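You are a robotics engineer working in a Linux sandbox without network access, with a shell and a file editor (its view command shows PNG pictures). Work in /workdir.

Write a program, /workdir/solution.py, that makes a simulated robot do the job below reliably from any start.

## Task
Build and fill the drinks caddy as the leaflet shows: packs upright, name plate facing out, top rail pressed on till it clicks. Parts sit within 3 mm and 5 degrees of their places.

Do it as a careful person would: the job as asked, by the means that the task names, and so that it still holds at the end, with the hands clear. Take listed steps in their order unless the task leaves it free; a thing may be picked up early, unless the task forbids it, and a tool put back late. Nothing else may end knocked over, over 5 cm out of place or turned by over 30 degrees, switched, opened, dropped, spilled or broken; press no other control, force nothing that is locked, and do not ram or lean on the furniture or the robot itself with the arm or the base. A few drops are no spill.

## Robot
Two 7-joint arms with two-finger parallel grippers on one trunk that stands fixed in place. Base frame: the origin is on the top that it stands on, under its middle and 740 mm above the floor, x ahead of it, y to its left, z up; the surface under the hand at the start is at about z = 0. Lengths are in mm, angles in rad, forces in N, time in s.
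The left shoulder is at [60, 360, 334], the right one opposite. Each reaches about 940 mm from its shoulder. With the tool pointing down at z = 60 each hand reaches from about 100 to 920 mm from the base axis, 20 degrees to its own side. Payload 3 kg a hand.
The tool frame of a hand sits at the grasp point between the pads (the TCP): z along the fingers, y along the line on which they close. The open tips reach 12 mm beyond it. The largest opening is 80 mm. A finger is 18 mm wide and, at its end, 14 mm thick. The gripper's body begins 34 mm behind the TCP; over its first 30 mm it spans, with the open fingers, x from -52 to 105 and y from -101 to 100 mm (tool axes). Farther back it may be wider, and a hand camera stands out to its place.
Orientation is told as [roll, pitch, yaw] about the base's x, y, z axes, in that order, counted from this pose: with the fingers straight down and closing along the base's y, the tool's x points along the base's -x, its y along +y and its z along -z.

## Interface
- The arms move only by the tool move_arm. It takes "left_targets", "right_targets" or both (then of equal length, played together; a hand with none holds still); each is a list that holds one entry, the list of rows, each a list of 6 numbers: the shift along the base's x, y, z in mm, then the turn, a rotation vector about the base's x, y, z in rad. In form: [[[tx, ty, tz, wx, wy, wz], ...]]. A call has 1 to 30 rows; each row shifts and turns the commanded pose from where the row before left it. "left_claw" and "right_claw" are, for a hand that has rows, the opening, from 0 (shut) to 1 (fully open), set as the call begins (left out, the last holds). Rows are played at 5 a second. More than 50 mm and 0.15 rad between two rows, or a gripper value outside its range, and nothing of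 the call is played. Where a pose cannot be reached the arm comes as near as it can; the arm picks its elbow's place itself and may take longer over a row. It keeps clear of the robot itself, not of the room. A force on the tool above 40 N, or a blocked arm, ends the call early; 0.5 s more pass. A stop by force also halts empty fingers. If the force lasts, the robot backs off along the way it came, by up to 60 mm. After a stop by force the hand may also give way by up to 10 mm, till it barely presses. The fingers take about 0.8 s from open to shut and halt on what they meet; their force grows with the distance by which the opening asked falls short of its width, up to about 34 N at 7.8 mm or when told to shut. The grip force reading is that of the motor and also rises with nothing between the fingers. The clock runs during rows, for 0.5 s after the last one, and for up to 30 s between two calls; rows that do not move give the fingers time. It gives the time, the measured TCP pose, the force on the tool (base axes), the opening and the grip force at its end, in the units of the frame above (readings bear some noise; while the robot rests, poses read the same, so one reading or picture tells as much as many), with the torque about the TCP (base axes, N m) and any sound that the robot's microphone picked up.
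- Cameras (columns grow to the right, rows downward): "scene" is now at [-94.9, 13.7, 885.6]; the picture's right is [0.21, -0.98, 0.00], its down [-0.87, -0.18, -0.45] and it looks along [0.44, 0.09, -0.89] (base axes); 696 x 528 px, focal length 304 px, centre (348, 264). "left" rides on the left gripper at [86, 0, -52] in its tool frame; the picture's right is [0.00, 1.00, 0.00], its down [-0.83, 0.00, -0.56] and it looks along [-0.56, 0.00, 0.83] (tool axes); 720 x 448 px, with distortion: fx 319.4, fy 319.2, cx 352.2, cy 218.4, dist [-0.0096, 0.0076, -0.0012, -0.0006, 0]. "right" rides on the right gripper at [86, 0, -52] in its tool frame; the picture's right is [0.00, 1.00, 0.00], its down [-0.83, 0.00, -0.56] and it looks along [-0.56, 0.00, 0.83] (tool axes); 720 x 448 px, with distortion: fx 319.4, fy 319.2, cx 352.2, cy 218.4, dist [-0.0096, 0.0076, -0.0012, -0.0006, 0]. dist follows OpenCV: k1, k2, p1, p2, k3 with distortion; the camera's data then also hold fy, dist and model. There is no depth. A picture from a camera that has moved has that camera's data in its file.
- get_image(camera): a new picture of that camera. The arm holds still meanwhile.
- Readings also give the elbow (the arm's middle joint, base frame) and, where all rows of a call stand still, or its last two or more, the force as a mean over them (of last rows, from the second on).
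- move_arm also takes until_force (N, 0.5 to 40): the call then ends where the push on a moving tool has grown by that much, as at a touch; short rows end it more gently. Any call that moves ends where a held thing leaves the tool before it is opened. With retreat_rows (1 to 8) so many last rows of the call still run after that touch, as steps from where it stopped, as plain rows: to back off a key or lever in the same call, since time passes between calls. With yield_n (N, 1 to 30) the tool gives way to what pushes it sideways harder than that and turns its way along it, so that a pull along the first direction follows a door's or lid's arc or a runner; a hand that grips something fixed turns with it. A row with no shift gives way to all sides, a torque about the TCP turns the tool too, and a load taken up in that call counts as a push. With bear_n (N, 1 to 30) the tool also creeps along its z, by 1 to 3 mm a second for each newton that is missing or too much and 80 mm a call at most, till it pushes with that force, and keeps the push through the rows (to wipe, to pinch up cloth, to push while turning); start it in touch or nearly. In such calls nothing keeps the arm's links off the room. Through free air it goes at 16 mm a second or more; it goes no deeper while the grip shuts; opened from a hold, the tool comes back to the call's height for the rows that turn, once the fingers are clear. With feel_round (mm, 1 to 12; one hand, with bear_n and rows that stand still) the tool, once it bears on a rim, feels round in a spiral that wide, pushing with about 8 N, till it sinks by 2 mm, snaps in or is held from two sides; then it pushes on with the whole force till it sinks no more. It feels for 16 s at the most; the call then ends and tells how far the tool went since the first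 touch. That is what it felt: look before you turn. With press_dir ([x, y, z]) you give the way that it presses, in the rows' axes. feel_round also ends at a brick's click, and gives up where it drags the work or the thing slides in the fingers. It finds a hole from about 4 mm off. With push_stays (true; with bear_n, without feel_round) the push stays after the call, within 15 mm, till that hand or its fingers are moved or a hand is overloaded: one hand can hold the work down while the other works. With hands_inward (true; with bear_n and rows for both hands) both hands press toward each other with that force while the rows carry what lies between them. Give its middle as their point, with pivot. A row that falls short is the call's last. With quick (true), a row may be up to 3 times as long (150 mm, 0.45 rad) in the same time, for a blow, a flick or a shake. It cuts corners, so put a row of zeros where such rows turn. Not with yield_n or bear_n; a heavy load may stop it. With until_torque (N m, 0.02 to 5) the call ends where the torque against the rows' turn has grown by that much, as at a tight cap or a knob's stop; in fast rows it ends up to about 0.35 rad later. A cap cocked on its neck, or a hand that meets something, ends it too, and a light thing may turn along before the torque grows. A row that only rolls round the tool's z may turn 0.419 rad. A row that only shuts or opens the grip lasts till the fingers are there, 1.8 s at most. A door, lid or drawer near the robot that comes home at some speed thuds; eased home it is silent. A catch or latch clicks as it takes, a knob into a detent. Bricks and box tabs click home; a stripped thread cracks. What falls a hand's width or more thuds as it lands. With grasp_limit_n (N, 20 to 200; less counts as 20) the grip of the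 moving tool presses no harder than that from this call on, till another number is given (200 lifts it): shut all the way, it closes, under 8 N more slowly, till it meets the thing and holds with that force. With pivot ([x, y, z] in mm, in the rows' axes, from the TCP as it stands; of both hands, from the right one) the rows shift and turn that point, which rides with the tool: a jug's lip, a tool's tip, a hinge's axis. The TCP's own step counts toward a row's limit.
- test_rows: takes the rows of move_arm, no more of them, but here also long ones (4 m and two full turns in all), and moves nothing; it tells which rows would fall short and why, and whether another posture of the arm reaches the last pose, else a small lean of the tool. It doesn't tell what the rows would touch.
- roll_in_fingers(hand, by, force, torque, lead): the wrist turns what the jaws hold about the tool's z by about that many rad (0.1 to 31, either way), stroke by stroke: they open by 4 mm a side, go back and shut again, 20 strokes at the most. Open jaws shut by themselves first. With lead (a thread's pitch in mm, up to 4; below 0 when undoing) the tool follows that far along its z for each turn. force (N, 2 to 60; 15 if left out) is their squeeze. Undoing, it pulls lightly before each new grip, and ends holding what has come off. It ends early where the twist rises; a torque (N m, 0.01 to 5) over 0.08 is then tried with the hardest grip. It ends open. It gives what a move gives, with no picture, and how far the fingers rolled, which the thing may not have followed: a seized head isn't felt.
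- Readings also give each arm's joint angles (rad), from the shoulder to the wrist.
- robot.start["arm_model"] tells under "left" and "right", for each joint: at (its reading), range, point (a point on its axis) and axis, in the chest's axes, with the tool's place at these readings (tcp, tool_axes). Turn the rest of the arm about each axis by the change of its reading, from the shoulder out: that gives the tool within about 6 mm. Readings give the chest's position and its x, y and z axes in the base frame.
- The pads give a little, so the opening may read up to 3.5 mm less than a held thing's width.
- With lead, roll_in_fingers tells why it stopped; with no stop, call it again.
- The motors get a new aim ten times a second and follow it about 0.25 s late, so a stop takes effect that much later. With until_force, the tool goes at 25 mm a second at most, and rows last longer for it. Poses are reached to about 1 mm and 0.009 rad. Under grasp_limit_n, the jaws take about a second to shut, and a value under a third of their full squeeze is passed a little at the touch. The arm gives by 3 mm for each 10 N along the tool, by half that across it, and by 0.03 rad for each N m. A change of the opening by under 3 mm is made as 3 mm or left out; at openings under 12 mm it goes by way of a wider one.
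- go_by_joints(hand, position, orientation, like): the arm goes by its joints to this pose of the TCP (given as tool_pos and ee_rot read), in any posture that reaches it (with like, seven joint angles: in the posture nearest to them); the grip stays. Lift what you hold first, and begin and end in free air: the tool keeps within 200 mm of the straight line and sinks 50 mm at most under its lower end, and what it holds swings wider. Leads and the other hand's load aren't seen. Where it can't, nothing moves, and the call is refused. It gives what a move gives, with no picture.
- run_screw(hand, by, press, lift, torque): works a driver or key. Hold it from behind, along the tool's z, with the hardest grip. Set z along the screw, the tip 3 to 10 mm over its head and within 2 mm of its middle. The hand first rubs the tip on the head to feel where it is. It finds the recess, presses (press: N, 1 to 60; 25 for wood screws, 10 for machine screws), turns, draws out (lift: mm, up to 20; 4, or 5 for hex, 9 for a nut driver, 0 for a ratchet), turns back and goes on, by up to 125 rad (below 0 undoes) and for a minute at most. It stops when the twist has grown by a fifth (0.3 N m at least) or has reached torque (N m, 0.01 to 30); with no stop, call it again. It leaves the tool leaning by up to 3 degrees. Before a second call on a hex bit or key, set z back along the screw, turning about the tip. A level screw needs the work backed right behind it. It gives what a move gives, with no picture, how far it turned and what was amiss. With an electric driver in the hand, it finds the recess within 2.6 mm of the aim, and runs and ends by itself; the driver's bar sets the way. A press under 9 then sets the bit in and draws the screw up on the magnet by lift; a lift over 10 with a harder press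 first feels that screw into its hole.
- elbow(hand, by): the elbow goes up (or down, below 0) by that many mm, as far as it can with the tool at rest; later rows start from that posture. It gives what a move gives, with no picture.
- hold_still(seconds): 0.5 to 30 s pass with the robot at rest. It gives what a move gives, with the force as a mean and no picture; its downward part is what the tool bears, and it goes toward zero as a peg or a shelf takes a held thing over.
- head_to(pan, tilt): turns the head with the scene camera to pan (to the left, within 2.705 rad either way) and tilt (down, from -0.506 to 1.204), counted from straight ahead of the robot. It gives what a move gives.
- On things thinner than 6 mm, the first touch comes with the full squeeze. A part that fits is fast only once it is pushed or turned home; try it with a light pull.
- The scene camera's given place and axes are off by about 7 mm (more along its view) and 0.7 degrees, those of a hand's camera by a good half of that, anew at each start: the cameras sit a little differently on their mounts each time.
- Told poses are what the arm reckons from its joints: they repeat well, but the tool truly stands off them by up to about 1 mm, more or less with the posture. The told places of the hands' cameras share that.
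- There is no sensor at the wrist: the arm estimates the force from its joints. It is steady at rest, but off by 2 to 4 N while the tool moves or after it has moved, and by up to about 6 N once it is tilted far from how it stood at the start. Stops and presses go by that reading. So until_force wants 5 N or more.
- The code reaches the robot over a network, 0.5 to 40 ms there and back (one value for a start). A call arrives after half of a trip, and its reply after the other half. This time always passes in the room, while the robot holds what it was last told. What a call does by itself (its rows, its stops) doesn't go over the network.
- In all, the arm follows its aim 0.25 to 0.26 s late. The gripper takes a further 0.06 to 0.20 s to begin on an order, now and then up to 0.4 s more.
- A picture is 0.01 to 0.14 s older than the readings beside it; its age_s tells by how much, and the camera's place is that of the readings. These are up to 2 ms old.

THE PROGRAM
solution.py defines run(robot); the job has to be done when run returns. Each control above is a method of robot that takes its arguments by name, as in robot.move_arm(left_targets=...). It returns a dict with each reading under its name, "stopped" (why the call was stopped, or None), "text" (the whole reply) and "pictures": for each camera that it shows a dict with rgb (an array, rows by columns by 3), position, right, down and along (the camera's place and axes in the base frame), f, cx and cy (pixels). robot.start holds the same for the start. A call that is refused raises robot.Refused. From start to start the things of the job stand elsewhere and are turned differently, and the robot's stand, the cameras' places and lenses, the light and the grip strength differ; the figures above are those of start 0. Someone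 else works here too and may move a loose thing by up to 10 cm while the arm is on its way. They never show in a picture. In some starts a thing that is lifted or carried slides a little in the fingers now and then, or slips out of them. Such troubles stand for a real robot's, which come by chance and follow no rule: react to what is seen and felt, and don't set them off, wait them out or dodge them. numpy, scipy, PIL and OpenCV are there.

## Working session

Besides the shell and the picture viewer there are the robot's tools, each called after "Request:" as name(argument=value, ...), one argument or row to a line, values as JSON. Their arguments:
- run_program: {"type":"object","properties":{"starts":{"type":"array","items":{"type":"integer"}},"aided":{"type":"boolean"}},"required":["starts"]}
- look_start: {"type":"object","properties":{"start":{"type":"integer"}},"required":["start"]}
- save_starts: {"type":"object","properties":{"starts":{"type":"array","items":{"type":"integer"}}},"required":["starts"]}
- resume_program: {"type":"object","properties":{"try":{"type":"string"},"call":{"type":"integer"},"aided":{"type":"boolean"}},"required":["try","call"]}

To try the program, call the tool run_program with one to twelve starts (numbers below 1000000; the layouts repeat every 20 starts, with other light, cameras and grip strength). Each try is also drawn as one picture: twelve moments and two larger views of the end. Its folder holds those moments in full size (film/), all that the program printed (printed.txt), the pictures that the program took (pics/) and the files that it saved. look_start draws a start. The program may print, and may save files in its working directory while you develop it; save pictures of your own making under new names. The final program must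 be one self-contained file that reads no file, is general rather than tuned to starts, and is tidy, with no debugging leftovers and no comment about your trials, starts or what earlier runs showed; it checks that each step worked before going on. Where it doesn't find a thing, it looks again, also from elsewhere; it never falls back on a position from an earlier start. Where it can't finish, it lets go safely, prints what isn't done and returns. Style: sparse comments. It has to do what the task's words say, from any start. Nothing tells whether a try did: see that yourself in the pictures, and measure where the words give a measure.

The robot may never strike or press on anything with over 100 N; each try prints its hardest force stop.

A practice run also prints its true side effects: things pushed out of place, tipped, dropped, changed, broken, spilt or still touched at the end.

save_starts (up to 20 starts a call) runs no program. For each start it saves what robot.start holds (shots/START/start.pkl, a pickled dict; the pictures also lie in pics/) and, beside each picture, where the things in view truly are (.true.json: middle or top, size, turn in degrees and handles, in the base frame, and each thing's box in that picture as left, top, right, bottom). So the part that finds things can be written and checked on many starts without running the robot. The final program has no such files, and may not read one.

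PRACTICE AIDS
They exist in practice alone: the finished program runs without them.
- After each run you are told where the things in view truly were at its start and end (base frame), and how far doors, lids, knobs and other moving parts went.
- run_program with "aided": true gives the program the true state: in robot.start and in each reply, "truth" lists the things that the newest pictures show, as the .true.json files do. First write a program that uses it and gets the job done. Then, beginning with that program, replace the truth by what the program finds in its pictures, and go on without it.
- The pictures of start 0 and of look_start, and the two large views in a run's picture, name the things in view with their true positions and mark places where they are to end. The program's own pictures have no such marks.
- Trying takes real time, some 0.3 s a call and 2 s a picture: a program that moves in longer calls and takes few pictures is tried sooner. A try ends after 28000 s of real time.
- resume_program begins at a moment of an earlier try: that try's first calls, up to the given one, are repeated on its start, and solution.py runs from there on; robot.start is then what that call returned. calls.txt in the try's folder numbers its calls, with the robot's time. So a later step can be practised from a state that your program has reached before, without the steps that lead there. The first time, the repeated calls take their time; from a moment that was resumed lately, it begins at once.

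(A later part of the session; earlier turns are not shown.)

```bash
cd /workdir && cat src/h_handling.py
```

```text
# ---------------------------------------------------------------- choosing grips

# Where along a standing part the pads may go, how far below its top, and where along a lying one.
GRIPS = {PLATE: ((0, -16, 16, -32, 32), (7, 3), (0, -25, 25)), SIDE: ((0, -28, 28, -84, 84), (8, 5), (-28, 28, -84, 84)),
         MIDDLE: ((0, -28, 28, -56, 56), (10,), (-28, 28)), DIVIDER: ((-ROW_Y, ROW_Y), (4.5,), (-ROW_Y, ROW_Y)),
         RAIL: ((0, -25, 25), (7.5,), (0, -40, 40)), PACK: ((0,), (10, 5), (0, -16, 16, -32, 32))}
BODY_HEIGHTS = {MIDDLE: (0, WALL_TOP - GROOVE_FLOOR), RAIL: RAIL.boxes[0, :, 2]}
TILTS = (0, -0.2, 0.2, -0.38, 0.38, -0.6, 0.6, -0.8, 0.8)
OPEN_BY, LET_GO_BY, TIP = 12.0, 3.0, 12.6
# How far above its place a part is when the pictures for aiming are taken.
AIMING_HEIGHTS = {PLATE: (110, 17), SIDE: (130, 17), MIDDLE: (130, 17), DIVIDER: (70,), PACK: (92,), RAIL: (55,)}

Grip = namedtuple("Grip", "cost arm grasp width spare goal", defaults=[OPEN_BY, None])


def upward(T):
    """The axis of a resting thing that points most nearly up, in its own axes."""
    k = np.abs(T[2, :3]).argmax()
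    return np.eye(3)[k] * np.sign(T[2, k])


def grips_from(arm, shape, up):
    """The ways to take a part from its side `up`."""
    lo, hi = shape.lo.copy(), shape.hi.copy()
    lo[2], hi[2] = BODY_HEIGHTS.get(shape, (lo[2], hi[2]))
    size, top = hi - lo, (lo + hi) / 2 + up * (hi - lo) / 2
    offsets, depths, lying = GRIPS[shape]
    if not up[2]:
        deepest = size @ np.abs(up) - TIP
        offsets, depths = lying, [depth for depth in (11, 6, 2) if depth < deepest] or [deepest]
    found = []
    for across in np.eye(3)[(up == 0) & (size < 60)]:
        along = np.cross(across, up)
        for x, depth, yaw, tilt in itertools.product(offsets, depths, (0, PI), TILTS):
            if abs(x) + 8 < size @ np.abs(along) / 2:
                grasp = pose(top, np.c_[along, across, up]) @ pose((x, 0, -depth), pointing(yaw, tilt))
                cost = abs(x) / 25 + 0.1 * (depths[0] - depth) + abs(across[0] * up[2]) + across[2] * abs(up[0]) * 3
                found.append(Grip(cost, arm, grasp, size @ across))
    return found


def effort(arm, poses, lift):
    """How awkward it is to hold each tool pose, and to rise from it."""
    costs = [arm.postures(poses + np.outer((0, 0, up, 0), (0, 0, 0, 1)))[1] for up in np.linspace(0, lift, 2 + (lift > 70))]
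    return np.max(costs, 0) + 2 * np.arccos(-poses[:, 2, 2].clip(-1, 1)) ** 2


def cheapest(grips, limit=30):
    return sorted((grip for grip in grips if grip.cost < limit), key=lambda grip: grip.cost)


def beside(grip, others):
    """Those of the other grips for which the hand that has this grip leaves room."""
    if not others:
        return []
    poses = np.array([[other.grasp, other.grasp @ pose(-EZ * HOVER)] for other in others])
    theirs = np.vstack([hand(pair, other.width + OPEN_BY) for pair, other in zip(poses, others)])
    own = hand([grip.grasp, grip.grasp @ pose(-EZ * HOVER)], grip.width + OPEN_BY)
    room = separations(theirs, own, 25).reshape(len(others), -1).min(1)
    return [other._replace(cost=other.cost + (25 - free) / 10) for other, free in zip(others, room) if free > 8]


class Planner(Scene):
    def movable(self, thing, fixed):
        """The loose things that can be got out of a thing's way: packs, and parts of its own kind."""
        return [other for other in self.loose() if other.shape in (PACK, thing.shape) and not other.lost
                and other is not thing and other not in fixed]

    def picks(self, thing, arm, fixed=()):
        """The grips with which an arm reaches a resting thing."""
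        def room(grip):
            return separation(hand(shifted(thing.T @ grip.grasp, 2 * EZ), grip.width + grip.spare), obstacles, 8)

        obstacles = self.obstacles([thing, *self.movable(thing, fixed)])
        grips = [grip if room(grip) > 2 else grip._replace(spare=5, cost=grip.cost + 3)
                 for grip in grips_from(arm, thing.shape, upward(thing.T))]
        poses, free = thing.T @ np.array([grip.grasp for grip in grips]), np.array([room(grip) for grip in grips])
        cost = effort(arm, poses, 60) + (8 - free) / 5 + 100 * (free < 1) + (arm.side in self.parked)
        for missed in thing.missed:
            cost += [2 * (norm(gap(missed.grasp, grip.grasp)[:3]) < 8) + 2 * (missed.arm is arm)
                     + 4 * (missed.arm is arm and np.allclose(missed.grasp, grip.grasp)) for grip in grips]
        return cheapest([grip._replace(cost=grip.cost + more) for grip, more in zip(grips, cost)], 50)

    def deliveries(self, thing, grips, goals):
        """One arm's grips, each with every goal that it reaches."""
        pairs = [grip._replace(goal=goal) for grip in grips for goal in goals if (goal @ grip.grasp)[2, 2] < -0.3][:3000]
        if not pairs:
            return []
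        cost = effort(pairs[0].arm, np.array([grip.goal @ grip.grasp for grip in pairs]), AIMING_HEIGHTS[thing.shape][0])
        return cheapest([grip._replace(cost=grip.cost + more) for grip, more in zip(pairs, cost)], 60)

    def least_blocked(self, thing, grips, taking, fixed=()):
        """The grips that have only movable things in their way, and the fewest of those; each with these things."""
        loose = self.movable(thing, fixed)
        bodies, obstacles = [solids(other.boxes, other.T) for other in loose], self.obstacles([thing, *loose])
        found = []
        for grip, early in itertools.product(grips[:500], (0, 8, 16) if thing.shape is DIVIDER else (0,)):
            swept = []
            if taking:
                swept.append(hand([shifted(thing.T @ grip.grasp, EZ * z) for z in (2, HOVER, 100)], grip.width + grip.spare))
            if grip.goal is not None:
                swept.append(hand([shifted(grip.goal @ grip.grasp, EZ * z) for z in (early, HOVER, 100)], grip.width + LET_GO_BY))
            if separation(np.vstack(swept), obstacles, 4) < 0.5:
                continue
            if grip.goal is not None:
                swept.append(solids(thing.shape.boxes, shifted(grip.goal, EZ * 20)))
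            blocking = [other for other, body in zip(loose, bodies) if separation(np.vstack(swept), body, 4) < 3.5]
            found.append((grip._replace(cost=grip.cost + 0.4 * early), blocking))
            if sum(not blocking for _, blocking in found) == 30:
                break
        fewest = min((len(blocking) for _, blocking in found), default=0)
        return sorted((item for item in found if len(item[1]) == fewest), key=lambda item: item[0].cost)

    def last_grips(self, thing, arm, goals, fixed=()):
        """The grips that an arm could be given in the air to take the thing to one of the goals."""
        grips = self.deliveries(thing, grips_from(arm, thing.shape, EZ), goals)
        grips = {grip.grasp.tobytes(): grip for grip in grips[::-1]}.values()
        return self.least_blocked(thing, cheapest(grips), False, fixed)

    def choose(self, thing, goals, fixed=()):
        """The grip to take a thing with, and the packs that have to make way; without a goal if it has to change hands."""
        picks = {arm: self.picks(thing, arm, fixed) for arm in self.arms.values()}
        direct = cheapest([grip for grips in picks.values() for grip in self.deliveries(thing, grips, goals)], 60)
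        options = self.least_blocked(thing, direct, True, fixed)[:1]
        if not options or options[0][1] or options[0][0].cost > 6:
            for arm, grips in picks.items():
                last = self.last_grips(thing, self.other(arm), goals, fixed)
                for grip, blocking in self.least_blocked(thing, grips, True, fixed) if last else ():
                    onward = cheapest(beside(grip, [other for other, _ in last]))
                    if onward:
                        options.append((grip._replace(cost=grip.cost + onward[0].cost + 4), blocking + last[0][1]))
        if not options and thing.shape is not PACK:
            able = [arm for arm in picks if self.last_grips(thing, arm, goals, fixed)]
            options = [(grip._replace(cost=grip.cost + (15 if arm in able else 22)), blocking) for arm, grips in picks.items()
                       if able for grip, blocking in self.least_blocked(thing, grips, True, fixed)]
        return min(options, key=lambda option: option[0].cost + 6 * len(option[1]), default=(None, None))


# ---------------------------------------------------------------- taking, passing and setting down

class Handler(Planner):
    def fetch(self, thing, goals, waiting=()):
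        """Takes the thing so that it can go to one of goals(), after setting aside the packs in the way; gives the arm."""
        for _ in range(12):
            self.find_lost()
            grip, blocking = self.choose(thing, goals(), [*waiting, *(part for part in self.loose() if part.shape is not PACK)])
            if grip is None:
                return None
            if blocking:
                self.set_aside(blocking[0], (*waiting, thing))
            elif self.take(thing, grip):
                return grip.arm
        raise Trouble("it could not be taken")

    def take(self, thing, grip):
        arm, before = grip.arm, thing.T
        thing.missed.append(grip)
        self.travel(arm, shifted(thing.T @ grip.grasp, EZ * HOVER), grip.width + grip.spare)
        thing.lost = not self.spot([arm.look()], thing)
        if thing.lost or norm(gap(before, thing.T)[:2]) > 4:
            thing.missed.pop()
            return False
        if not self.close_on(thing, grip, EZ):
            return False
        thing.missed = []
        if arm.follow(line(arm.aim, shifted(arm.aim, EZ * 12), 4) + [shifted(arm.aim, EZ * HOVER)]):
            raise Trouble("it is stuck")
        return True

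    def close_on(self, thing, grip, away):
        """Comes in from the direction `away` and grips; tells whether that worked."""
        arm, target = grip.arm, thing.T @ grip.grasp
        for start, end in ((22, 12), (12, 0)):
            lag = gap(arm.T, arm.aim) * (end == 0)
            way = [nudged(shifted(target, away * d), lag) for d in (start, end)]
            if arm.follow(way[:end > 0] + line(*way, 4), until_force=10):
                arm.shift(away * 0.8)
                break
        if norm(gap(arm.T, target)[:3]) < 3.5:
            arm.rows([STILL], 0)
            if max(grip.width - 4.5, 0.5) < arm.width < grip.width + 2:
                miss = gap(np.eye(4), inv(target) @ arm.T) * (1, 0, 1, 0, 1, 0)
                arm.held, arm.grasp = thing, grip.grasp @ nudged(np.eye(4), miss)
                arm.span, arm.opening = arm.width, grip.width
                return True
            arm.rows([STILL], grip.width + grip.spare)
        self.withdraw(arm, away)
        return False

    def withdraw(self, arm, away=EZ):
        arm.shift(away * HOVER, 20, rest=2)

    def let_go(self, arm, by, away=EZ):
        thing, arm.held = arm.held, None
        thing.T = arm.T @ inv(arm.grasp)
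        arm.rows([STILL], arm.opening + by)
        self.withdraw(arm, away)

    def feel_grasp(self, arm, view):
        """Measures in a picture how the load sits between the fingers; tells how well that is borne out."""
        shape, axes = arm.held.shape, view.tool[:3, :3]
        start = view.tool @ inv(arm.grasp)
        T = fit([view], shape, snap([view], shape, start, (1.8, 2, 0.6, 0, 0, 0), axes=axes),
                (1.5, 1.5, 0.7, 0.003, 0.008, 0.01), prior=start, axes=axes)
        arm.grasp = inv(T) @ view.tool
        return support([view], shape, T, swell=2)

    def inspect(self, arm):
        """Shows the load to the other hand's camera from the side, to find how it has slid."""
        other, shape = self.other(arm), arm.held.shape
        cameras = [pose((0, 0, 25), rot(EX * side * (PI / 2 + lean)) @ rot(EY * swing) @ rot(EZ * roll * PI / 2)) @ pose(-EZ * 250)
                   for side in (-1, 1) for lean in (0, 0.3) for swing in (-0.35, 0, 0.35) for roll in range(4)]
        relative = np.array(cameras) @ inv(other.mount)
        here, k = self.meeting(arm, relative, np.zeros(len(relative)))
        self.travel(arm, here)
        view = self.view(other, here @ relative[k])
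        screens, axes = [(Shape(np.vstack([HAND, finger_boxes(arm.width)])), arm.T)], arm.T[:3, :3]
        random = np.random.default_rng(0)
        slides = random.normal(size=(60000, 6)) * (9, 1, 10, 0, 0.8, 0) * random.random((60000, 1)) ** 0.5
        poses = hunt([view], shape, arm.T @ twisted(np.eye(4), slides) @ inv(arm.grasp), (3, 0.5, 3, 0, 0.05, 0), 8, axes)
        poses = [fit([view], shape, T, (3, 1.5, 3, 0.006, 0.05, 0.006), screens, axes=axes) for T in poses]
        T = max(poses, key=lambda T: support([view], shape, T, screens, 1))
        if support([view], shape, T, screens, 1) < SEEN:
            raise Trouble("it is not clear to see between the fingers")
        change = gap(inv(arm.grasp), inv(arm.T) @ T) * (1, 0, 1, 0, 1, 0)
        arm.grasp = inv(nudged(inv(arm.grasp), change))
        self.feel_grasp(arm, arm.look())
        self.park(other)

    def hand_over(self, giver, goals):
        """Passes the load to the other hand: to a grip that suits the goals, or to one from which it can come back."""
        thing, taker = giver.held, self.other(giver)
        own = Grip(0, giver, giver.grasp, giver.opening)
        grips = beside(own, [grip for grip, blocking in self.last_grips(thing, taker, goals) if not blocking])
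        if not grips:
            back = [grip for grip, blocking in self.last_grips(thing, giver, goals) if not blocking]
            sides = [grip for up in (EZ, -EZ, EX, -EX) for grip in grips_from(taker, thing.shape, up)]
            grips = list(itertools.islice((grip for grip in cheapest(beside(own, sides)) if not back or beside(grip, back)), 40))
        if not grips:
            raise Trouble("there is no room for the other hand")
        here, k = self.meeting(giver, [inv(giver.grasp) @ grip.grasp for grip in grips], [grip.cost for grip in grips])
        self.travel(giver, here)
        if self.feel_grasp(giver, giver.look()) < SEEN:
            return self.inspect(giver)
        thing.T = giver.T @ inv(giver.grasp)
        self.travel(taker, thing.T @ grips[k].grasp @ pose(-EZ * HOVER), grips[k].width + OPEN_BY)
        views, screens = [taker.look()], [(Shape(np.vstack([HAND, finger_boxes(giver.width)])), giver.T)]
        found = snap(views, thing.shape, thing.T, (4, 4, 3, 0, 0, 0), screens, taker.T[:3, :3])
        thing.T = fit(views, thing.shape, found, (2.5, 2.5, 1.5, 0.012, 0.012, 0.012), screens, prior=thing.T, axes=taker.T[:3, :3])
        if support(views, thing.shape, thing.T, screens, 2) < SEEN or not self.close_on(thing, grips[k], -taker.T[:3, 2]):
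            return self.inspect(giver)
        self.let_go(giver, OPEN_BY, -giver.T[:3, 2])
        self.park(giver)

    def ready(self, thing, goals, height=0):
        """The grip and goal with which the held thing can come down to this height, after changing hands if need be."""
        for _ in range(6):
            arm = next(arm for arm in self.arms.values() if arm.held is thing)
            grips = self.deliveries(thing, [Grip(0, arm, arm.grasp, arm.opening)], [shifted(goal, EZ * height) for goal in goals])
            for grip, _ in self.least_blocked(thing, grips, False)[:1]:
                return grip._replace(goal=shifted(grip.goal, -EZ * height))
            self.hand_over(arm, goals)
        raise Trouble("it cannot be held as it has to be")

    def spots_for(self, up, shared=False):
        """Poses for a pack on the bare table, with its side `up` on top."""
        R = Rotation.align_vectors([EZ], [up])[0].as_matrix()
        rest = pose(-R @ (0, 0, 41) + EZ * (np.abs(up) @ (PACK.hi - PACK.lo) / 2), R)
        return [flat(*spot, yaw) @ rest for spot in self.bare_spots(shared) for yaw in np.arange(8) * PI / 4]

    def set_aside(self, pack, waiting=()):
        """Stands a pack on a bare spot, or else lays it there as it lies."""
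        for goals in (lambda: self.spots_for(EZ, True), lambda: self.spots_for(EZ), lambda: self.spots_for(upward(pack.T))):
            if self.fetch(pack, goals, waiting):
                return self.set_down(self.ready(pack, goals()))
        raise Trouble("the %s pack cannot be gripped" % pack.name)

    def set_down(self, grip):
        arm, thing, goal = grip.arm, grip.arm.held, grip.goal
        self.travel(arm, shifted(goal, EZ * 25) @ arm.grasp)
        if self.feel_grasp(arm, arm.look()) < SEEN:
            self.inspect(arm)
            return self.set_down(self.ready(thing, self.spots_for(upward(goal))))
        above, below = (shifted(goal, EZ * z) @ arm.grasp for z in (5, -4))
        arm.follow(line(arm.aim, above, 5, 0.05) + line(above, below, 1.5), until_force=7)
        self.let_go(arm, 20)
        thing.T = pose(thing.T[:3, 3] * (1, 1, 0) + goal[2, 3] * EZ, goal[:3, :3])
        thing.lost = not self.spot([arm.look()], thing, 7)
```

```bash
cd /workdir && cat src/i_job.py
```

```text
# ---------------------------------------------------------------- the job

# The heights at which a part that goes straight down changes between creeping and moving freely.
STRAIGHT_IN = {DIVIDER: (50, 43, 26, 19, 4, -3), PACK: (51, 43, 4, -3), RAIL: (40, 33, 18, 10)}
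# Where else to try, along the camera's line of sight, in which a picture tells least.
SIDE_STEPS = {DIVIDER: (0, 1.5, -1.5), PACK: (0, 2.5, -2.5), RAIL: (0, 1.6, -1.6)}
# The height under which a part has passed all that it can catch on.
LOOSE_AT = {PLATE: 4.5, SIDE: 4.5, MIDDLE: 4.5, DIVIDER: 19.5, PACK: 20, RAIL: 3}
GROOVE_DEPTH = BASE_TOP - GROOVE_FLOOR


def either_way(x, y, z, yaw=0.0):
    return [flat(x, y, z, yaw), flat(x, y, z, yaw + PI)]


class Job(Handler):
    def steps(self):
        """The leaflet's steps, each a list of jobs in free order: a name, a shape and the poses on the base that will do."""
        def row(flavours, y):
            return [(name, PACK, either_way(x, y, BASE_TOP)) for name, x in zip(flavours, CELL_X)]

        return [[("name plate", PLATE, [flat(0, PLATE_Y, GROOVE_FLOOR)])],
                [("long side", SIDE, either_way(0, y, GROOVE_FLOOR)) for y in (-SIDE_Y, SIDE_Y)],
                [("middle wall", MIDDLE, either_way(0, 0, GROOVE_FLOOR))],
                [("divider", DIVIDER, either_way(x, 0, BASE_TOP, PI / 2)) for x in NOTCH_X],
                row(BACK_ROW, ROW_Y), row(FRONT_ROW, -ROW_Y),
                [("top rail", RAIL, either_way(0, 0, WALL_TOP))]]

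    def goals(self, homes):
        return [self.base.T @ home for home in homes]

    def easiest(self, tasks):
        """Shares out the parts among the tasks; gives the task with the least in its way, and its part."""
        def distance(task):
            return min(norm((self.goals(task[2])[0][:3, 3] - arm.shoulder)[:2]) for arm in self.arms.values())

        tasks = sorted(tasks, key=distance)
        # Close to a shoulder the hand has to lean over the next cells, so they stay empty till then.
        if tasks[0][1] is PACK and distance(tasks[0]) < 250:
            del tasks[1:]
        things = self.loose(tasks[0][1])
        cost, blocked = np.full((2, len(tasks), len(things)), 99.0)
        for (i, (name, _, homes)), (j, thing) in itertools.product(enumerate(tasks), enumerate(things)):
            if thing.name == name:
                grip, blocking = self.choose(thing, self.goals(homes))
                if grip:
                    cost[i, j], blocked[i, j] = grip.cost, sum(1 if other.shape is PACK else 9 for other in blocking)
        i, j = min(zip(*linear_sum_assignment(cost ** 2 + 30 * (blocked % 9))), key=lambda pair: blocked[pair])
        return tasks[i], things[j]

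    def work(self):
        self.todo = self.steps()
        self.survey()
        while self.todo:
            task, thing = self.easiest(self.todo[0])
            self.install(thing, task[2])
            self.todo[0] = [other for other in self.todo[0] if other is not task]
            self.todo = [step for step in self.todo if step]

    def holder(self, thing):
        return next((arm for arm in self.arms.values() if arm.held is thing), None)

    def install(self, thing, homes):
        doubtful = False
        for _ in range(8):
            try:
                for arm in self.arms.values():
                    if arm.held not in (None, thing):
                        self.set_down(self.ready(arm.held, self.spots_for(EZ)))
                if not self.holder(thing):
                    self.get(thing, homes)
                elif doubtful:
                    self.inspect(self.holder(thing))
                grip = self.ready(thing, self.goals(homes), LOOSE_AT[thing.shape])
                home = min(homes, key=lambda home: norm(gap(self.base.T @ home, grip.goal)[3:]))
                return self.insert(grip.arm, home, doubtful)
            except Trouble as trouble:
                print("%s: %s" % (thing.name, trouble))
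                doubtful = bool(self.holder(thing))
        raise Trouble("the %s would not go in" % thing.name)

    def get(self, thing, homes):
        if thing.shape is PLATE:
            self.find_lost()
            self.face_plate(thing)
        if thing.shape is PACK and self.choose(thing, self.goals(homes))[0] is None:
            self.set_aside(thing)
        if not self.fetch(thing, lambda: self.goals(homes)):
            raise Trouble("no grip suits it")

    def aim(self, arm, home, inspected):
        """Hovers over the place and measures base and load in the same picture."""
        heights = AIMING_HEIGHTS[arm.held.shape]
        for height in heights:
            target = shifted(self.base.T @ home, EZ * height) @ arm.grasp
            if height == heights[0]:
                self.travel(arm, target)
            elif arm.follow(line(arm.aim, target, 5, 0.03), rest=2, until_force=10):
                self.withdraw(arm)
                raise Trouble("something is in its way")
            view = arm.look()
            clear = self.feel_grasp(arm, view)
            if height != heights[0]:
                self.spot([view], self.base, 1.2)
            elif clear < (0.4 if inspected else 0.6):
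                raise Trouble("it may have slid in the fingers")
            elif not self.spot([view], self.base):
                self.find_again(self.base)
                raise Trouble("the base has been moved")

    def align(self, arm, target, point, tolerance):
        """Brings a point of the load to where the target would put it. The joints stick, so each try comes from one side."""
        run_up = np.r_[2.5 * np.cross(EZ, arm.outward(target)) + 7 * EZ, 0, 0, 0.02]
        step = gap(arm.aim, target)
        for _ in range(5):
            arm.rows([step + run_up, STILL, -run_up * (1, 1, 0.4, 1, 1, 1), -run_up * (0, 0, 0.6, 0, 0, 0), STILL])
            turn = gap(arm.T, target)[5]
            error = apply(target, point) - apply(arm.T, point)
            if norm(error[:2]) < tolerance and abs(turn) < tolerance / 70:
                break
            step = np.r_[error - np.cross(EZ * turn, arm.T[:3, :3] @ point), 0, 0, turn]

    def creep(self, arm, poses, force):
        """Goes on from where the tool is as the poses go on from the first, slowly where they lie close."""
        way = poses[:1] + [T for a, b in zip(poses, poses[1:]) for T in line(a, b, 5 if norm(gap(a, b)[:3]) > 14 else 1.8, 0.02)]
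        return arm.rows([gap(a, b) for a, b in zip(way, way[1:])], until_force=force)

    def approach(self, arm, target, point, tolerance):
        above = shifted(target, EZ * 7)
        if arm.aim[2, 3] > above[2, 3] and arm.follow(line(arm.aim, above, 5, 0.03), until_force=10):
            self.withdraw(arm)
            raise Trouble("something is in its way")
        self.align(arm, target, apply(inv(arm.grasp), point), tolerance)

    def height(self, arm, goal, point=(0, 0, 0)):
        return apply(inv(goal) @ arm.T @ inv(arm.grasp), point)[2]

    def tip_in(self, arm, goal):
        """Sets one end of a wall into its groove, pushes it to the groove's end and lowers the rest."""
        length = 2 * arm.held.shape.hi[0]
        lead = np.sign(arm.grasp[0, 3] + 30 * arm.grasp[0, 0])
        corner = EX * lead * length / 2

        def tipped(ahead, aside, z, rise):
            return goal @ pose(corner + (lead * ahead, aside, z), rot(EY * lead * rise / length)) @ pose(-corner) @ arm.grasp

        for aside in (0, 0.8, -0.8, 1.6, -1.6):
            self.approach(arm, tipped(-3, aside, GROOVE_DEPTH + 4, 11), corner, 0.35)
            self.creep(arm, [tipped(-3, aside, z, 11) for z in (GROOVE_DEPTH + 4, 4, -4)], 7)
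            if self.height(arm, goal, corner) < GROOVE_DEPTH / 2:
                break
        else:
            return
        self.creep(arm, [tipped(ahead, 0, z, rise) for ahead, z, rise in
                         ((-3, 0, 11), (-2, 2.5, 11), (1.5, 2.5, 9), (2.2, 2.5, 6), (2.9, 2.5, 3), (3.2, 2, 0), (3.2, -4, 0))], 14)

    def lowest(self, arm, goal):
        """How far down the load can come before the hand meets something."""
        obstacles = self.obstacles()
        return next(z for z in np.r_[-3:60:0.5]
                    if z > 59 or separation(hand(shifted(goal, EZ * max(z, 0)) @ arm.grasp, arm.opening), obstacles, 1) > 0.3)

    def rock(self, arm, across):
        """Bears lightly on the notches and moves to and fro, which lines up the walls."""
        strokes = ((0, 1.5), (1.7, 0.2), (-3.4, 0.2), (4.2, 0.3), (-5, 0.3), (2.5, 0.5))
        rows = [np.r_[(across * aside - EZ * down) / 2, 0, 0, 0] for aside, down in strokes for _ in range(2)]
        arm.rows(rows + [STILL], until_force=22)

    def slide_in(self, arm, goal):
        """Lowers the load straight into its place; where it lands on a rim, tries a little to the sides."""
        shape = arm.held.shape
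        heights = np.maximum(STRAIGHT_IN[shape], self.lowest(arm, goal))
        depthwise = (goal @ arm.grasp)[:3, 0] * (1, 1, 0)
        depthwise /= norm(depthwise)

        def descend(aside, heights):
            stopped = self.creep(arm, [shifted(goal, EZ * z + aside) @ arm.grasp for z in heights], 12)
            return not stopped or self.height(arm, goal) < max(heights[-1], 0) + 2.5

        for aside in np.outer(SIDE_STEPS[shape], depthwise):
            start = shifted(goal, EZ * heights[0] + aside) @ arm.grasp
            self.approach(arm, start, np.zeros(3), 0.6 if shape is PACK else 0.4)
            if descend(aside, heights):
                return
            if shape is DIVIDER and self.height(arm, goal) < NOTCH_DEPTH + 2:
                self.rock(arm, goal[:3, 1])
                high = self.height(arm, goal)
                if descend(aside, [high, *heights[heights < high], heights[-1]]):
                    return
            high = self.height(arm, goal)
            if high < LOOSE_AT[shape] + 1:
                return
            arm.shift(EZ * (heights[0] - high), 8, rest=1)

    def insert(self, arm, home, inspected):
        thing, shape = arm.held, arm.held.shape
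        self.aim(arm, home, inspected)
        goal = self.base.T @ home
        if shape in STRAIGHT_IN:
            self.slide_in(arm, goal)
        else:
            self.tip_in(arm, goal)
        if shape is RAIL:
            self.press(arm, goal)
        high = self.height(arm, goal)
        if high > LOOSE_AT[shape] + 1:
            arm.shift(EZ * (min(AIMING_HEIGHTS[shape][0], 70) - high), 10)
            raise Trouble("it stopped %.0f mm above its place" % high)
        self.let_go(arm, LET_GO_BY if shape is PACK else 6)
        self.check(arm, thing, home)

    def press(self, arm, goal):
        """Pushes the rail home; it has to be heard to click."""
        clicks = arm.clicks
        for force in (33, 38):
            if self.height(arm, goal) < PEG_HEIGHT - 1:
                arm.shift(-EZ * (self.height(arm, goal) + 12), 1.2, until_force=force)
            if arm.clicks > clicks:
                return
        arm.shift(EZ * 40, 10)
        raise Trouble("it did not click")

    def tamp(self, arm, thing, high):
        """Pushes a part that stands high in its place down with the shut fingers."""
        top = thing.middle * (1, 1, 0) + EZ * (thing.T[2, 3] + thing.shape.hi[2] + TIP)
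        poses = [pose(top + 12 * EZ, pointing(yaw_of(thing.T) + k * PI / 4, tilt)) for k in range(8) for tilt in (0, -0.3, 0.3)]
        obstacles, sunk = self.obstacles([thing]), -EZ * (12 + high)
        for T, cost in sorted(zip(poses, effort(arm, np.array(poses), 0)), key=lambda pair: pair[1]):
            if cost < 10 and separation(hand([T, shifted(T, sunk)], 0), obstacles, 1) > -1:
                self.travel(arm, T, 0)
                arm.shift(sunk - 4 * EZ, 2, until_force=12)
                return self.withdraw(arm)

    def sits(self, views, thing, home):
        """Tells whether the pictures show the thing in its place; if not, notes where they show it."""
        shape, screens, goal = thing.shape, self.screens(thing), self.base.T @ home
        seated = fit(views, shape, goal, (1.5, 1.5, 1, 0.02, 0.01, 0.02), screens, (3, 2, 1.3, 1))
        other = fit(views, shape, snap(views, shape, shifted(goal, 6 * EZ), (3, 3, 12, 0, 0, 0), screens), ANYHOW, screens)
        score, doubt = (support(views, shape, T, screens, 2) for T in (seated, other))
        error = gap(goal, other)
        near = norm(error[:2]) < 3.5 and abs(error[2]) < 2.2 and norm(error[3:]) < 0.07
        if score > max(SEEN - 0.1, doubt - 0.15) or (near and doubt > SEEN - 0.1):
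            thing.T = goal
            return True
        thing.T, thing.lost = other, doubt < SEEN
        return False

    def check(self, arm, thing, home):
        """Looks whether a part sits in its place, a second time from aside before believing that it does not."""
        thing.T = self.base.T @ home
        for attempt in range(3):
            views = [arm.look()] if thing.shape is PACK and not attempt else self.glance(arm, thing)
            self.spot(views, self.base, 3)
            thing.lost = False
            if self.sits(views, thing, home):
                thing.home = home
                return
            error = gap(self.base.T @ home, thing.T)
            if attempt == 1 and not thing.lost and norm(error[:2]) < 4 and 2 < error[2] < LOOSE_AT[thing.shape] + 2:
                self.tamp(arm, thing, error[2])
                thing.T = self.base.T @ home
        raise Trouble("it does not sit in its place")

    def finish(self):
        for arm in self.arms.values():
            try:
                if arm.side not in self.parked:
                    self.park(arm)
            except Trouble as trouble:
                print(trouble)


def run(robot):
    job = Job(robot)
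    try:
        job.work()
    except Trouble as trouble:
        print("Not finished:", trouble)
    job.finish()
```

```bash
cd /workdir && cat src/c_vision.py src/d_search.py
```

```text
# ---------------------------------------------------------------- fitting shapes to pictures

PIXEL_NOISE, BLUR_NOISE, SURFACE_NOISE = 0.7, 0.5, 0.12
POSE_NOISE = np.array([0.4, 0.4, 0.4, 0.001, 0.001, 0.001])
MOUNT_NOISE = np.array([3, 3, 4, 0.007, 0.007, 0.007])
RESTING = np.array([8, 8, 0.7, 0.003, 0.003, 0.1])
ANYHOW = np.array([8, 8, 6, 0.1, 0.1, 0.1])


def camera_pose(picture):
    axes = np.array([picture[k] for k in ("right", "down", "along")]).T
    return pose(picture["position"], Rotation.from_matrix(axes).as_matrix())


class View:
    """One picture of a hand camera, with the tool's pose when it was taken."""

    def __init__(self, picture, arm):
        self.arm, self.rgb = arm, picture["rgb"].astype(np.float32)
        self.told = camera_pose(picture)
        self.tool = self.told @ inv(arm.mount)
        self.f = np.array([picture["f"], picture.get("fy", picture["f"])])
        self.centre = np.array([picture["cx"], picture["cy"]])
        self.dist = np.array(picture.get("dist", np.zeros(5)), float)
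        self.size = np.array(self.rgb.shape[1::-1])
        self.fingers = [(Shape(finger_boxes(arm.width) + GROW * (0.5 + arm.doubt)), self.tool)]

    @property
    def camera(self):
        return self.told @ self.arm.mount_error

    def project(self, points):
        c = apply(inv(self.camera), points)
        z = np.maximum(c[..., 2], 1.0)
        x, y = c[..., 0] / z, c[..., 1] / z
        r = np.minimum(x * x + y * y, 3.0)
        k1, k2, p1, p2 = self.dist[:4]
        g = 1 + r * (k1 + r * k2)
        uv = np.stack([x * g + 2 * p1 * x * y + p2 * (r + 2 * x * x),
                       y * g + 2 * p2 * x * y + p1 * (r + 2 * y * y)], -1)
        return np.where(c[..., 2:] > 10, uv * self.f + self.centre, -1e3)

    def sample(self, uv):
        grid = uv.reshape(len(uv), -1, 2).astype(np.float32)
        return cv2.remap(self.rgb, grid, None, cv2.INTER_LINEAR, borderMode=cv2.BORDER_REPLICATE).reshape(uv.shape[:-1] + (3,))

    def frames(self, uv):
        return ((uv > 4) & (uv < self.size - 5)).all(-1)

    def open_at(self, uv):
        """Which pixels show something else than the fingers."""
        free = np.ones(self.rgb.shape[:2], np.uint8)
        for low, high in self.fingers[0][0].boxes + GROW:
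            corners = self.project(apply(self.tool, np.where(CORNERS > 0, high, low)))
            cv2.fillConvexPoly(free, cv2.convexHull(corners.astype(np.int32)), 0)
        column, row = np.moveaxis(np.clip(uv, 0, self.size - 1).astype(int), -1, 0)
        return free[row, column] * self.frames(uv)

    def sees(self, points, screens=()):
        """Which points lie in the picture and behind neither the fingers nor a (shape, pose) of screens."""
        ok = self.frames(self.project(points))
        for shape, T in [*self.fingers, *screens]:
            back = inv(T)
            ok[ok] = ~hidden(apply(back, self.camera[:3, 3]), apply(back, points[ok]), shape.boxes - GROW * 0.6)
        return ok


class Edges:
    """Contrast profiles across the visible edges of a shape, in one view."""
    STEP = 0.5

    def __init__(self, view, shape, T, reach, screens=()):
        R, camera = T[:3, :3], view.camera
        e = shape.outline(apply(inv(T), camera[:3, 3]))
        a, b = apply(T, e[:, :3]), apply(T, e[:, 3:6])
        ray = camera[:3, 3] - (a + b) / 2
        ray /= norm(ray)[:, None]
        facing = np.stack([(ray * (e[:, k:k + 3] @ R.T)).sum(1) for k in (6, 9)], 1)
        along = view.project(b) - view.project(a)
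        ok = (facing.max(1) > 0.05) & (norm(along) > 2.5)
        ok &= view.sees(np.vstack([a, b]), [(shape, T), *screens]).reshape(2, -1).all(0)
        self.view, self.index, self.count = view, np.flatnonzero(ok), ok.sum()
        if not self.count:
            return
        e, a, b, along, facing = e[ok], a[ok], b[ok], along[ok], facing[ok]
        self.points, self.weight = (a + b) / 2, np.minimum(norm(along), 20) / 20
        runs = np.abs(e[:, 3:6] - e[:, :3]).argmax(1)
        totals = np.bincount(runs, self.weight)
        self.share = self.weight * np.minimum(np.sqrt(totals.max() / totals[runs]), 4)
        normal = along[:, ::-1] * (1, -1) / norm(along)[:, None]
        c = apply(inv(camera), self.points)
        slope = normal * view.f / c[:, 2:]
        self.slope = np.c_[slope, -(slope * c[:, :2]).sum(1) / c[:, 2]] @ camera[:3, :3].T

        self.half = int(reach / self.STEP) + 2
        offsets = np.arange(-self.half - 2, self.half + 3) * self.STEP
        spots = view.project(a[:, None] + (b - a)[:, None] * np.linspace(0.05, 0.95, 9)[:, None])
        colour = view.sample(spots[:, :, None] + normal[:, None, None] * offsets[:, None]).mean(1)
        change = (colour[:, 4:] + colour[:, 3:-1] - colour[:, 1:-3] - colour[:, :-4]) / 3
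        change /= colour.mean(2, keepdims=True).mean(1, keepdims=True) + 12
        grey = change.mean(2)
        tint = norm(change - grey[..., None])
        outward = np.array([(self.slope * (e[:, k:k + 3] @ R.T)).sum(1) for k in (6, 9)])
        self.outward, self.bulge = np.sign(outward).mean(0), outward.sum(0)
        sign = (-e[:, 12] * np.sign(outward[1]) * (facing[:, 0] > 0.05))[:, None]
        grey = np.where(sign == 0, grey, np.maximum(grey * sign, 0))
        self.contrast = np.hypot(grey, np.where(sign == 0, 1.0, 0.5) * tint)
        self.response = self.contrast ** 2 / (self.contrast ** 2 + 0.04 ** 2)
        self.crest = self.response * (self.contrast / (cv2.dilate(self.contrast, np.ones((1, 9))) + 1e-6)) ** 2

    def jacobian(self, origin):
        return np.c_[self.slope, np.cross(self.points - origin, self.slope)]

    def score(self, origin, twists, slack):
        """Summed edge evidence, within slack pixels, with the shape moved by each twist."""
        crest = cv2.GaussianBlur(cv2.dilate(self.crest, np.ones((1, 2 * int(slack) + 1))), (0, 1), slack + 0.3)
        k = np.rint(twists @ self.jacobian(origin).T / self.STEP).astype(int)
        return crest[np.arange(self.count), np.clip(k + self.half, 0, 2 * self.half)] @ self.share

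    def match(self, spread):
        """Offset in pixels to the likeliest contrast peak of each edge, and that peak's response."""
        c = self.contrast
        at = np.arange(1 - self.half, self.half) * self.STEP
        peak = (c[:, 1:-1] >= c[:, :-2]) & (c[:, 1:-1] > c[:, 2:])
        merit = peak * np.sqrt(c[:, 1:-1]) * np.exp(-0.5 * (at / spread) ** 2)
        k, rows = merit.argmax(1), np.arange(self.count)
        lo, mid, hi = c[rows, k], c[rows, k + 1], c[rows, k + 2]
        fine = np.clip(0.5 * (lo - hi) / np.minimum(lo - 2 * mid + hi, -1e-9), -0.5, 0.5)
        return at[k] + fine * self.STEP, self.response[rows, k + 1] * peak[rows, k]

    def equations(self, origin, spread):
        """Normal equations for the shape's twist about origin, allowing for a blurred outline and the told pose's error."""
        offset, response = self.match(spread)
        w = np.sqrt(self.weight * self.share) * response * np.maximum(1 - (offset / (2 * spread)) ** 2, 0) ** 2 / PIXEL_NOISE ** 2
        J = self.jacobian(origin)
        N, noise = np.c_[J, self.outward, self.bulge], np.r_[POSE_NOISE, BLUR_NOISE, SURFACE_NOISE]
        shared = (J.T * w) @ N @ np.linalg.inv((N.T * w) @ N + np.diag(noise ** -2.0))
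        K = (J.T - shared @ N.T) * w
        return K @ J, K @ offset


def edges_in(views, shape, T, reach, screens=()):
    return [edges for edges in (Edges(view, shape, T, reach, screens) for view in views) if edges.count > 2]


def support(views, shape, T, screens=(), swell=0):
    """The share of the shape's visible edges that the pictures bear out, with its outline up to swell steps off."""
    found, total = edges_in(views, shape, T, 3, screens), 0
    for e in found:
        crest = cv2.dilate(e.crest, np.ones((1, 3)))
        total += max(crest[np.arange(e.count), e.half + (k * e.outward).astype(int)] @ e.share for k in range(-swell, swell + 1))
    return total / (sum(e.share.sum() for e in found) + 1.5)


def snap(views, shape, T, spans, screens=(), axes=np.eye(3)):
    """T moved to where the edges agree best, within spans (a twist's six limits, in axes)."""
    spans, turn = np.array(spans, float), np.kron(np.eye(2), axes)
    found = edges_in(views, shape, T, 0, screens)
    if not found:
        return T
    pace = np.abs(np.vstack([edges.jacobian(T[:3, 3]) for edges in found]) @ turn)
    found = edges_in(views, shape, T, np.percentile(pace @ spans, 90) + 3, screens)
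    pace = np.percentile(pace, 95, axis=0)
    slack = 0.8
    while np.prod(2 * np.ceil(spans * pace / slack) + 1) > 4000:
        slack *= 1.15
    counts = np.ceil(spans * pace / slack)
    cell, best = spans / np.maximum(counts, 1), np.zeros((1, 6))
    while True:
        grid = np.stack(np.meshgrid(*[np.arange(-n, n + 1) for n in counts]), -1).reshape(-1, 6)
        twists = np.unique((best[:, None] + grid * cell).reshape(-1, 6).round(6), axis=0)
        score = sum(edges.score(T[:3, 3], twists @ turn.T, slack) for edges in found)
        score *= 1 - 0.04 * norm(twists / (spans + 1e-9)) ** 2
        best = twists[np.argsort(-score)[:max(8, 2000 // 3 ** np.count_nonzero(spans))]]
        if slack < 1:
            return nudged(T, turn @ best[0])
        slack, cell, counts = slack / 2, cell / 2, np.minimum(counts, 1)


def fit(views, shape, T, sigmas=RESTING, screens=(), spreads=(2, 1.3, 1), prior=None, axes=np.eye(3)):
    """The pose that suits the edges best; sigmas (in axes) tell how far it may lie from the prior."""
    prior = T if prior is None else prior
    turn = np.kron(np.eye(2), axes)
    stiffness = turn @ np.diag(np.asarray(sigmas) ** -2.0) @ turn.T
    for spread in spreads:
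        H, g = stiffness.copy(), stiffness @ gap(T, prior)
        for edges in edges_in(views, shape, T, 2 * spread + 1, screens):
            h, pull = edges.equations(T[:3, 3], spread)
            H, g = H + h, g + pull
        T = nudged(T, np.linalg.solve(H, g))
    return T


def calibrate(arm, views, thing):
    """Finds how the hand's camera truly sits, together with the pose of a resting thing."""
    shape, prior = thing.shape, thing.T
    stiffness = np.r_[MOUNT_NOISE, RESTING] ** -2.0
    for spans in ((16, 16, 12, 0, 0, 0.04), (7, 7, 5, 0, 0, 0.02), (4, 4, 3, 0, 0, 0.01), None, None, None):
        H, g = np.diag(stiffness), stiffness * np.r_[gap(arm.mount_error, np.eye(4)), gap(thing.T, prior)]
        for view in views:
            T = thing.T
            if spans:
                T = fit([view], shape, snap([view], shape, T, spans), (5, 5, 5, 0.01, 0.01, 0.02))
            if support([view], shape, T) < 0.45:
                continue
            h, pull = Edges(view, shape, T, 3).equations(T[:3, 3], 1)
            R, arm_of_turn = view.camera[:3, :3], T[:3, 3] - view.camera[:3, 3]
            A = np.c_[-np.kron(np.eye(2), R), np.eye(6)]
            A[:3, 3:6] = -np.cross(R.T, arm_of_turn).T
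            H, g = H + A.T @ h @ A, g + A.T @ (pull + h @ gap(thing.T, T))
        step = np.linalg.solve(H, g)
        arm.mount_error = arm.mount_error @ pose(step[:3], rot(step[3:6]))
        thing.T = nudged(thing.T, step[6:])


def pad_offset(views, width):
    """Where the middle between the pads shows in the tool's axes. The mean of the views blurs all else away."""
    blend, pads = copy.copy(views[0]), pads_shape(width)
    blend.rgb, blend.fingers = np.mean([view.rgb for view in views], 0), []
    T = fit([blend], pads, snap([blend], pads, blend.tool, (3, 3, 3, 0, 0, 0)), (3, 3, 3, 0.002, 0.002, 0.002))
    return (inv(blend.tool) @ T)[:3, 3] * (support([blend], pads, T) > 0.5)


# ---------------------------------------------------------------- searching the pictures

DIRECTIONS = 24


def ridges(rgb):
    """For each direction, counted from down the rows, how clearly an edge runs that way at each pixel."""
    image = cv2.GaussianBlur(np.log(rgb + 12), (0, 0), 0.7)
    gx, gy = (cv2.Sobel(image, cv2.CV_32F, *order) / 8 for order in ((0, 1), (1, 0)))
    xx, xy, yy = (cv2.blur((a * b).mean(2), (2, 2)) for a, b in ((gx, gx), (gx, gy), (gy, gy)))
    scale = 1 / (0.5 * (xx + yy) + 0.5 * cv2.dilate(xx + yy, np.ones((3, 3))) + 0.03 ** 2)
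    return [np.maximum(((yy - xx) * float(np.cos(angle)) - 2 * xy * float(np.sin(angle))) * scale, 0) ** 2
            for angle in np.arange(DIRECTIONS) * 2 * PI / DIRECTIONS]


class Level:
    """What the views agree to see in one level plane: edge strength by direction, on a grid."""

    def __init__(self, views, z, region, step, blur=3):
        self.z, self.step = z, step
        self.xs, self.ys = (np.arange(lo, hi, step) for lo, hi in region)
        grid = np.stack(np.meshgrid(self.xs, self.ys, [z], indexing="ij"), -1)[:, :, 0]
        self.strength, count = np.zeros((DIRECTIONS,) + grid.shape[:2], np.float32), np.float32(0.7)
        for view in views:
            uv = view.project(grid)
            seen = cv2.erode(view.open_at(uv), np.ones((3, 3)))
            self.strength += [cv2.dilate(ridge * seen, np.ones((blur, blur))) for ridge in ridges(view.sample(uv))]
            count = count + seen
        self.strength /= count

    def match(self, lines, yaws):
        """For each grid point, how well an outline (rows of middle and direction) fits there at best, and its yaw."""
        lengthwise = np.abs(lines[:, 2 + np.abs(lines[:, 2:]).sum(0).argmax()]) > 0.5
        weights = np.where(lengthwise, 0.7 / lengthwise.sum(), 0.3 / (~lengthwise).sum()).astype(np.float32)
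        pad = int(norm(lines[:, :2]).max() / self.step) + 2
        padded = np.pad(self.strength, ((0, 0), (pad, pad), (pad, pad)))
        rows, columns = self.strength.shape[1:]
        best, turned = np.zeros((2, rows, columns), np.float32)
        for yaw in yaws:
            R = rot(EZ * yaw)[:2, :2]
            offsets = np.rint(lines[:, :2] @ R.T / self.step).astype(int) + pad
            kinds = np.rint((np.arctan2(lines[:, 3], lines[:, 2]) + yaw) / PI * DIRECTIONS).astype(int)
            score = np.zeros_like(best)
            for (i, j), k, weight in zip(offsets, kinds % DIRECTIONS, weights):
                score += weight * padded[k, i:i + rows, j:j + columns]
            turned[score > best] = yaw
            best = np.maximum(best, score)
        return best, turned

    def peaks(self, score, turned, count, half):
        """The best places, at most two within each outline of these half sizes."""
        size = 2 * int(4 / self.step) + 1
        i, j = np.nonzero((score >= cv2.dilate(score, np.ones((size, size)))) & (score > 0))
        found = []
        for k in np.argsort(-score[i, j])[:30 * count]:
            T = flat(self.xs[i[k]], self.ys[j[k]], self.z, turned[i[k], j[k]])
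            if sum((np.abs(apply(inv(other), T[:3, 3])[:2]) < half + 4).all() for other in found) < 2:
                found.append(T)
            if len(found) == count:
                break
        return found


def top_outline(shape, R=np.eye(3)):
    """For a shape resting with axes R: the edges of its upper face, and the heights of that face and of its foot."""
    a, b = shape.edges[:, :3] @ R.T, shape.edges[:, 3:6] @ R.T
    middle = (shape.lo + shape.hi) / 2 @ R.T
    level = np.abs(a[:, 2] - b[:, 2]) < 0.1
    top = a[level, 2].max()
    upper = level & (a[:, 2] > top - 0.5)
    lines = np.c_[((a + b) / 2 - middle)[upper, :2], ((b - a) / norm(b - a)[:, None])[upper, :2]]
    return lines, pose((-middle[0], -middle[1], -top), R), top - (np.array([shape.lo, shape.hi]) @ R[2]).min()


def candidates(views, shape, floor, region, count, R=np.eye(3), step=1.5, yaws=(0, PI), blur=3):
    """Poses where the shape may rest on the floor height, the likeliest first."""
    lines, below, height = top_outline(shape, R)
    reach = norm(lines[:, :2]).max()
    level = Level(views, floor + height, np.array(region) + (-reach, reach), step, blur)
    score, turned = level.match(lines[::len(lines) // 80 + 1], np.arange(*yaws, blur * step / reach))
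    return [T @ below for T in level.peaks(score, turned, count, np.abs(lines[:, :2]).max(0))]


def likeness(view, strength, edges, poses):
    """For each pose, the summed strength along the edges that face the camera, and their number."""
    R, ray = poses[:, :3, :3].transpose(0, 2, 1), poses[:, None, :3, 3] - view.camera[:3, 3]
    a, b = (edges[:, k:k + 3] @ R + poses[:, None, :3, 3] for k in (0, 3))
    eye = -ray @ poses[:, :3, :3]
    facing = np.minimum(*(((edges[:, :3] - eye) * edges[:, k:k + 3]).sum(2) for k in (6, 9))) < 0
    a, b = view.project(a), view.project(b)
    kind = np.rint(np.arctan2(*np.moveaxis(b - a, -1, 0)) / PI * DIRECTIONS).astype(int) % DIRECTIONS
    column, row = np.moveaxis(np.clip((a + b) / 2, 0, view.size - 1).astype(int), -1, 0)
    value = strength[kind, row, column] * (facing & view.frames((a + b) / 2))
    return np.array([value.sum(1), (value != 0).sum(1)])


def hunt(views, shape, poses, sway, count, axes=np.eye(3)):
    """The poses that suit the edges best, found by letting the better of many poses stray, less in each round."""
    random, middle = np.random.default_rng(0), pose((shape.lo + shape.hi) / 2)
    found, turn = [np.array(ridges(view.rgb)) for view in views], np.kron(np.eye(2), axes)
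    for slack in (6, 4, 3, 2, 1):
        edges, total = shape.edges[::len(shape.edges) // (40 + 240 // slack) + 1], 0
        for view, strength in zip(views, found):
            strength = np.array([cv2.blur(cv2.dilate(ridge, np.ones((slack + 1,) * 2)), (slack,) * 2) for ridge in strength])
            strength -= np.array([cv2.blur(ridge, (41, 41)) for ridge in strength]) + 0.05
            total += np.hstack([likeness(view, strength, edges, poses[k:k + 2000]) for k in range(0, len(poses), 2000)])
        poses = distinct(shape, poses[np.argsort(-total[0] / np.sqrt(total[1] + 10))[:3000]], 100 if slack > 1 else count)
        if slack > 1:
            twists = random.normal(size=(100, len(poses), 6)) * sway * slack / 6 @ turn.T
            twists[0] = 0
            poses = (twisted(poses @ middle, twists) @ inv(middle)).reshape(-1, 4, 4)
    return poses


def distinct(shape, poses, count, apart=4.0):
    """The first poses that each put the shape's corners somewhere else."""
    corners = np.where(CORNERS > 0, shape.hi, shape.lo) @ poses[:, :3, :3].transpose(0, 2, 1) + poses[:, None, :3, 3]
    kept, left = [], np.ones(len(poses), bool)
    while left.any() and len(kept) < count:
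        kept.append(left.argmax())
        left &= norm(corners - corners[kept[-1]]).max(1) > apart
    return poses[kept]


def overlaps(shape, T, others, by=2.0):
    return any(separation(solids(shape.boxes, T), solids(other.boxes, at), 1) < -by for other, at in others)


def polish(views, shape, T, screens, may_lean):
    """The pose near T that the pictures bear out best, after its support."""
    T = fit(views, shape, snap(views, shape, T, (3, 3, 1.5, 0, 0, 0.02), screens), RESTING, screens)
    score = support(views, shape, T, screens)
    if may_lean and score > 0.35:
        turn = 18 / np.max(shape.hi - shape.lo)
        leant = fit(views, shape, snap(views, shape, T, (3, 3, 3, turn, turn, turn), screens), ANYHOW, screens)
        if support(views, shape, leant, screens) > score + 0.05:
            return support(views, shape, leant, screens), leant
    return score, T


def search(views, shape, region, count, floors, rests, screens):
    """Up to count poses where the pictures show the shape, apart from the screens and each other, after their supports."""
    rough = [fit(views, shape, T, spreads=(3, 2, 1.3, 1)) for floor in floors for R in rests
             for T in candidates(views, shape, floor, region, 2 * count + 2, R)]
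    solid = [screen for screen in screens if screen[0] is not BASE]
    kept = []
    for T in sorted(rough, key=lambda T: -support(views, shape, T)):
        if len(kept) < count and not overlaps(shape, T, solid + kept):
            kept.append((shape, T))
    found = [polish(views, shape, T, [*screens, *kept[:k], *kept[k + 1:]], len(rests) > 1) for k, (_, T) in enumerate(kept)]
    found.sort(key=lambda item: -item[0])
    return [(score, T) for k, (score, T) in enumerate(found)
            if not overlaps(shape, T, [*screens, *((shape, better) for _, better in found[:k])], 3)]


def patches(views, shape, T, axis, side, screens):
    """One face of a block as each view shows it: colours at about 2 mm, which of them are seen, and how squarely."""
    half = (shape.hi - shape.lo) / 2
    spans = [np.linspace(2 - h, h - 2, int(h)) for h in np.delete(half, axis)]
    grid = np.insert(np.stack(np.meshgrid(*spans, indexing="ij"), -1), axis, side * half[axis], -1)
    points = apply(T, grid + shape.lo + half)
    for view in views:
        ray = view.camera[:3, 3] - points.mean((0, 1))
        facing = side * ray @ T[:3, axis] / norm(ray)
        if facing > 0.25:
            seen = view.sees(points.reshape(-1, 3), screens).reshape(points.shape[:2])
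            if seen.mean() > 0.3:
                yield view.sample(view.project(points)), seen, facing


def tint_of(views, T, screens):
    """A pack's colour, as the logarithms of red and of blue over green."""
    total, weight = np.zeros(2), 1e-6
    for axis, side in itertools.product(range(3), (-1, 1)):
        for rgb, seen, facing in patches(views, PACK, T, axis, side, screens):
            w = facing ** 2 * np.sqrt(seen.sum())
            total += w * np.median(np.log((rgb[seen][:, [0, 2]] + 5) / (rgb[seen][:, 1:2] + 5)), 0)
            weight += w
    return total / weight


def uprightness(views, T, screens):
    """Above 0 where the cup that is printed on a pack's wide faces lies in the half that T takes for the lower."""
    votes = []
    for side in (-1, 1):
        for rgb, seen, facing in patches(views, PACK, T, 1, side, screens):
            if seen[3:-3, 14:27].mean() > 0.9:
                grey = np.log(rgb.mean(2) + 8)
                ink = np.abs(grey[9:14].mean(0) - (grey[:2].mean(0) + grey[-2:].mean(0)) / 2)
                lower, upper = ink[13:18].mean(), ink[-18:-13].mean()
                votes.append(facing * (lower - upper) / (lower + upper + 0.1))
    return sum(votes)


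def lettering(views, T, side, screens):
    """How strongly one face of the name plate is printed, or None if no view shows it."""
    marks = []
    for rgb, seen, _ in patches(views, PLATE, T, 1, side, screens):
        if seen[5:-5, 6:13].mean() > 0.8:
            marks.append(np.abs(np.diff(np.log(rgb.mean(2) + 8), axis=0))[5:-5, 6:13].mean())
    return max(marks, default=None)
```

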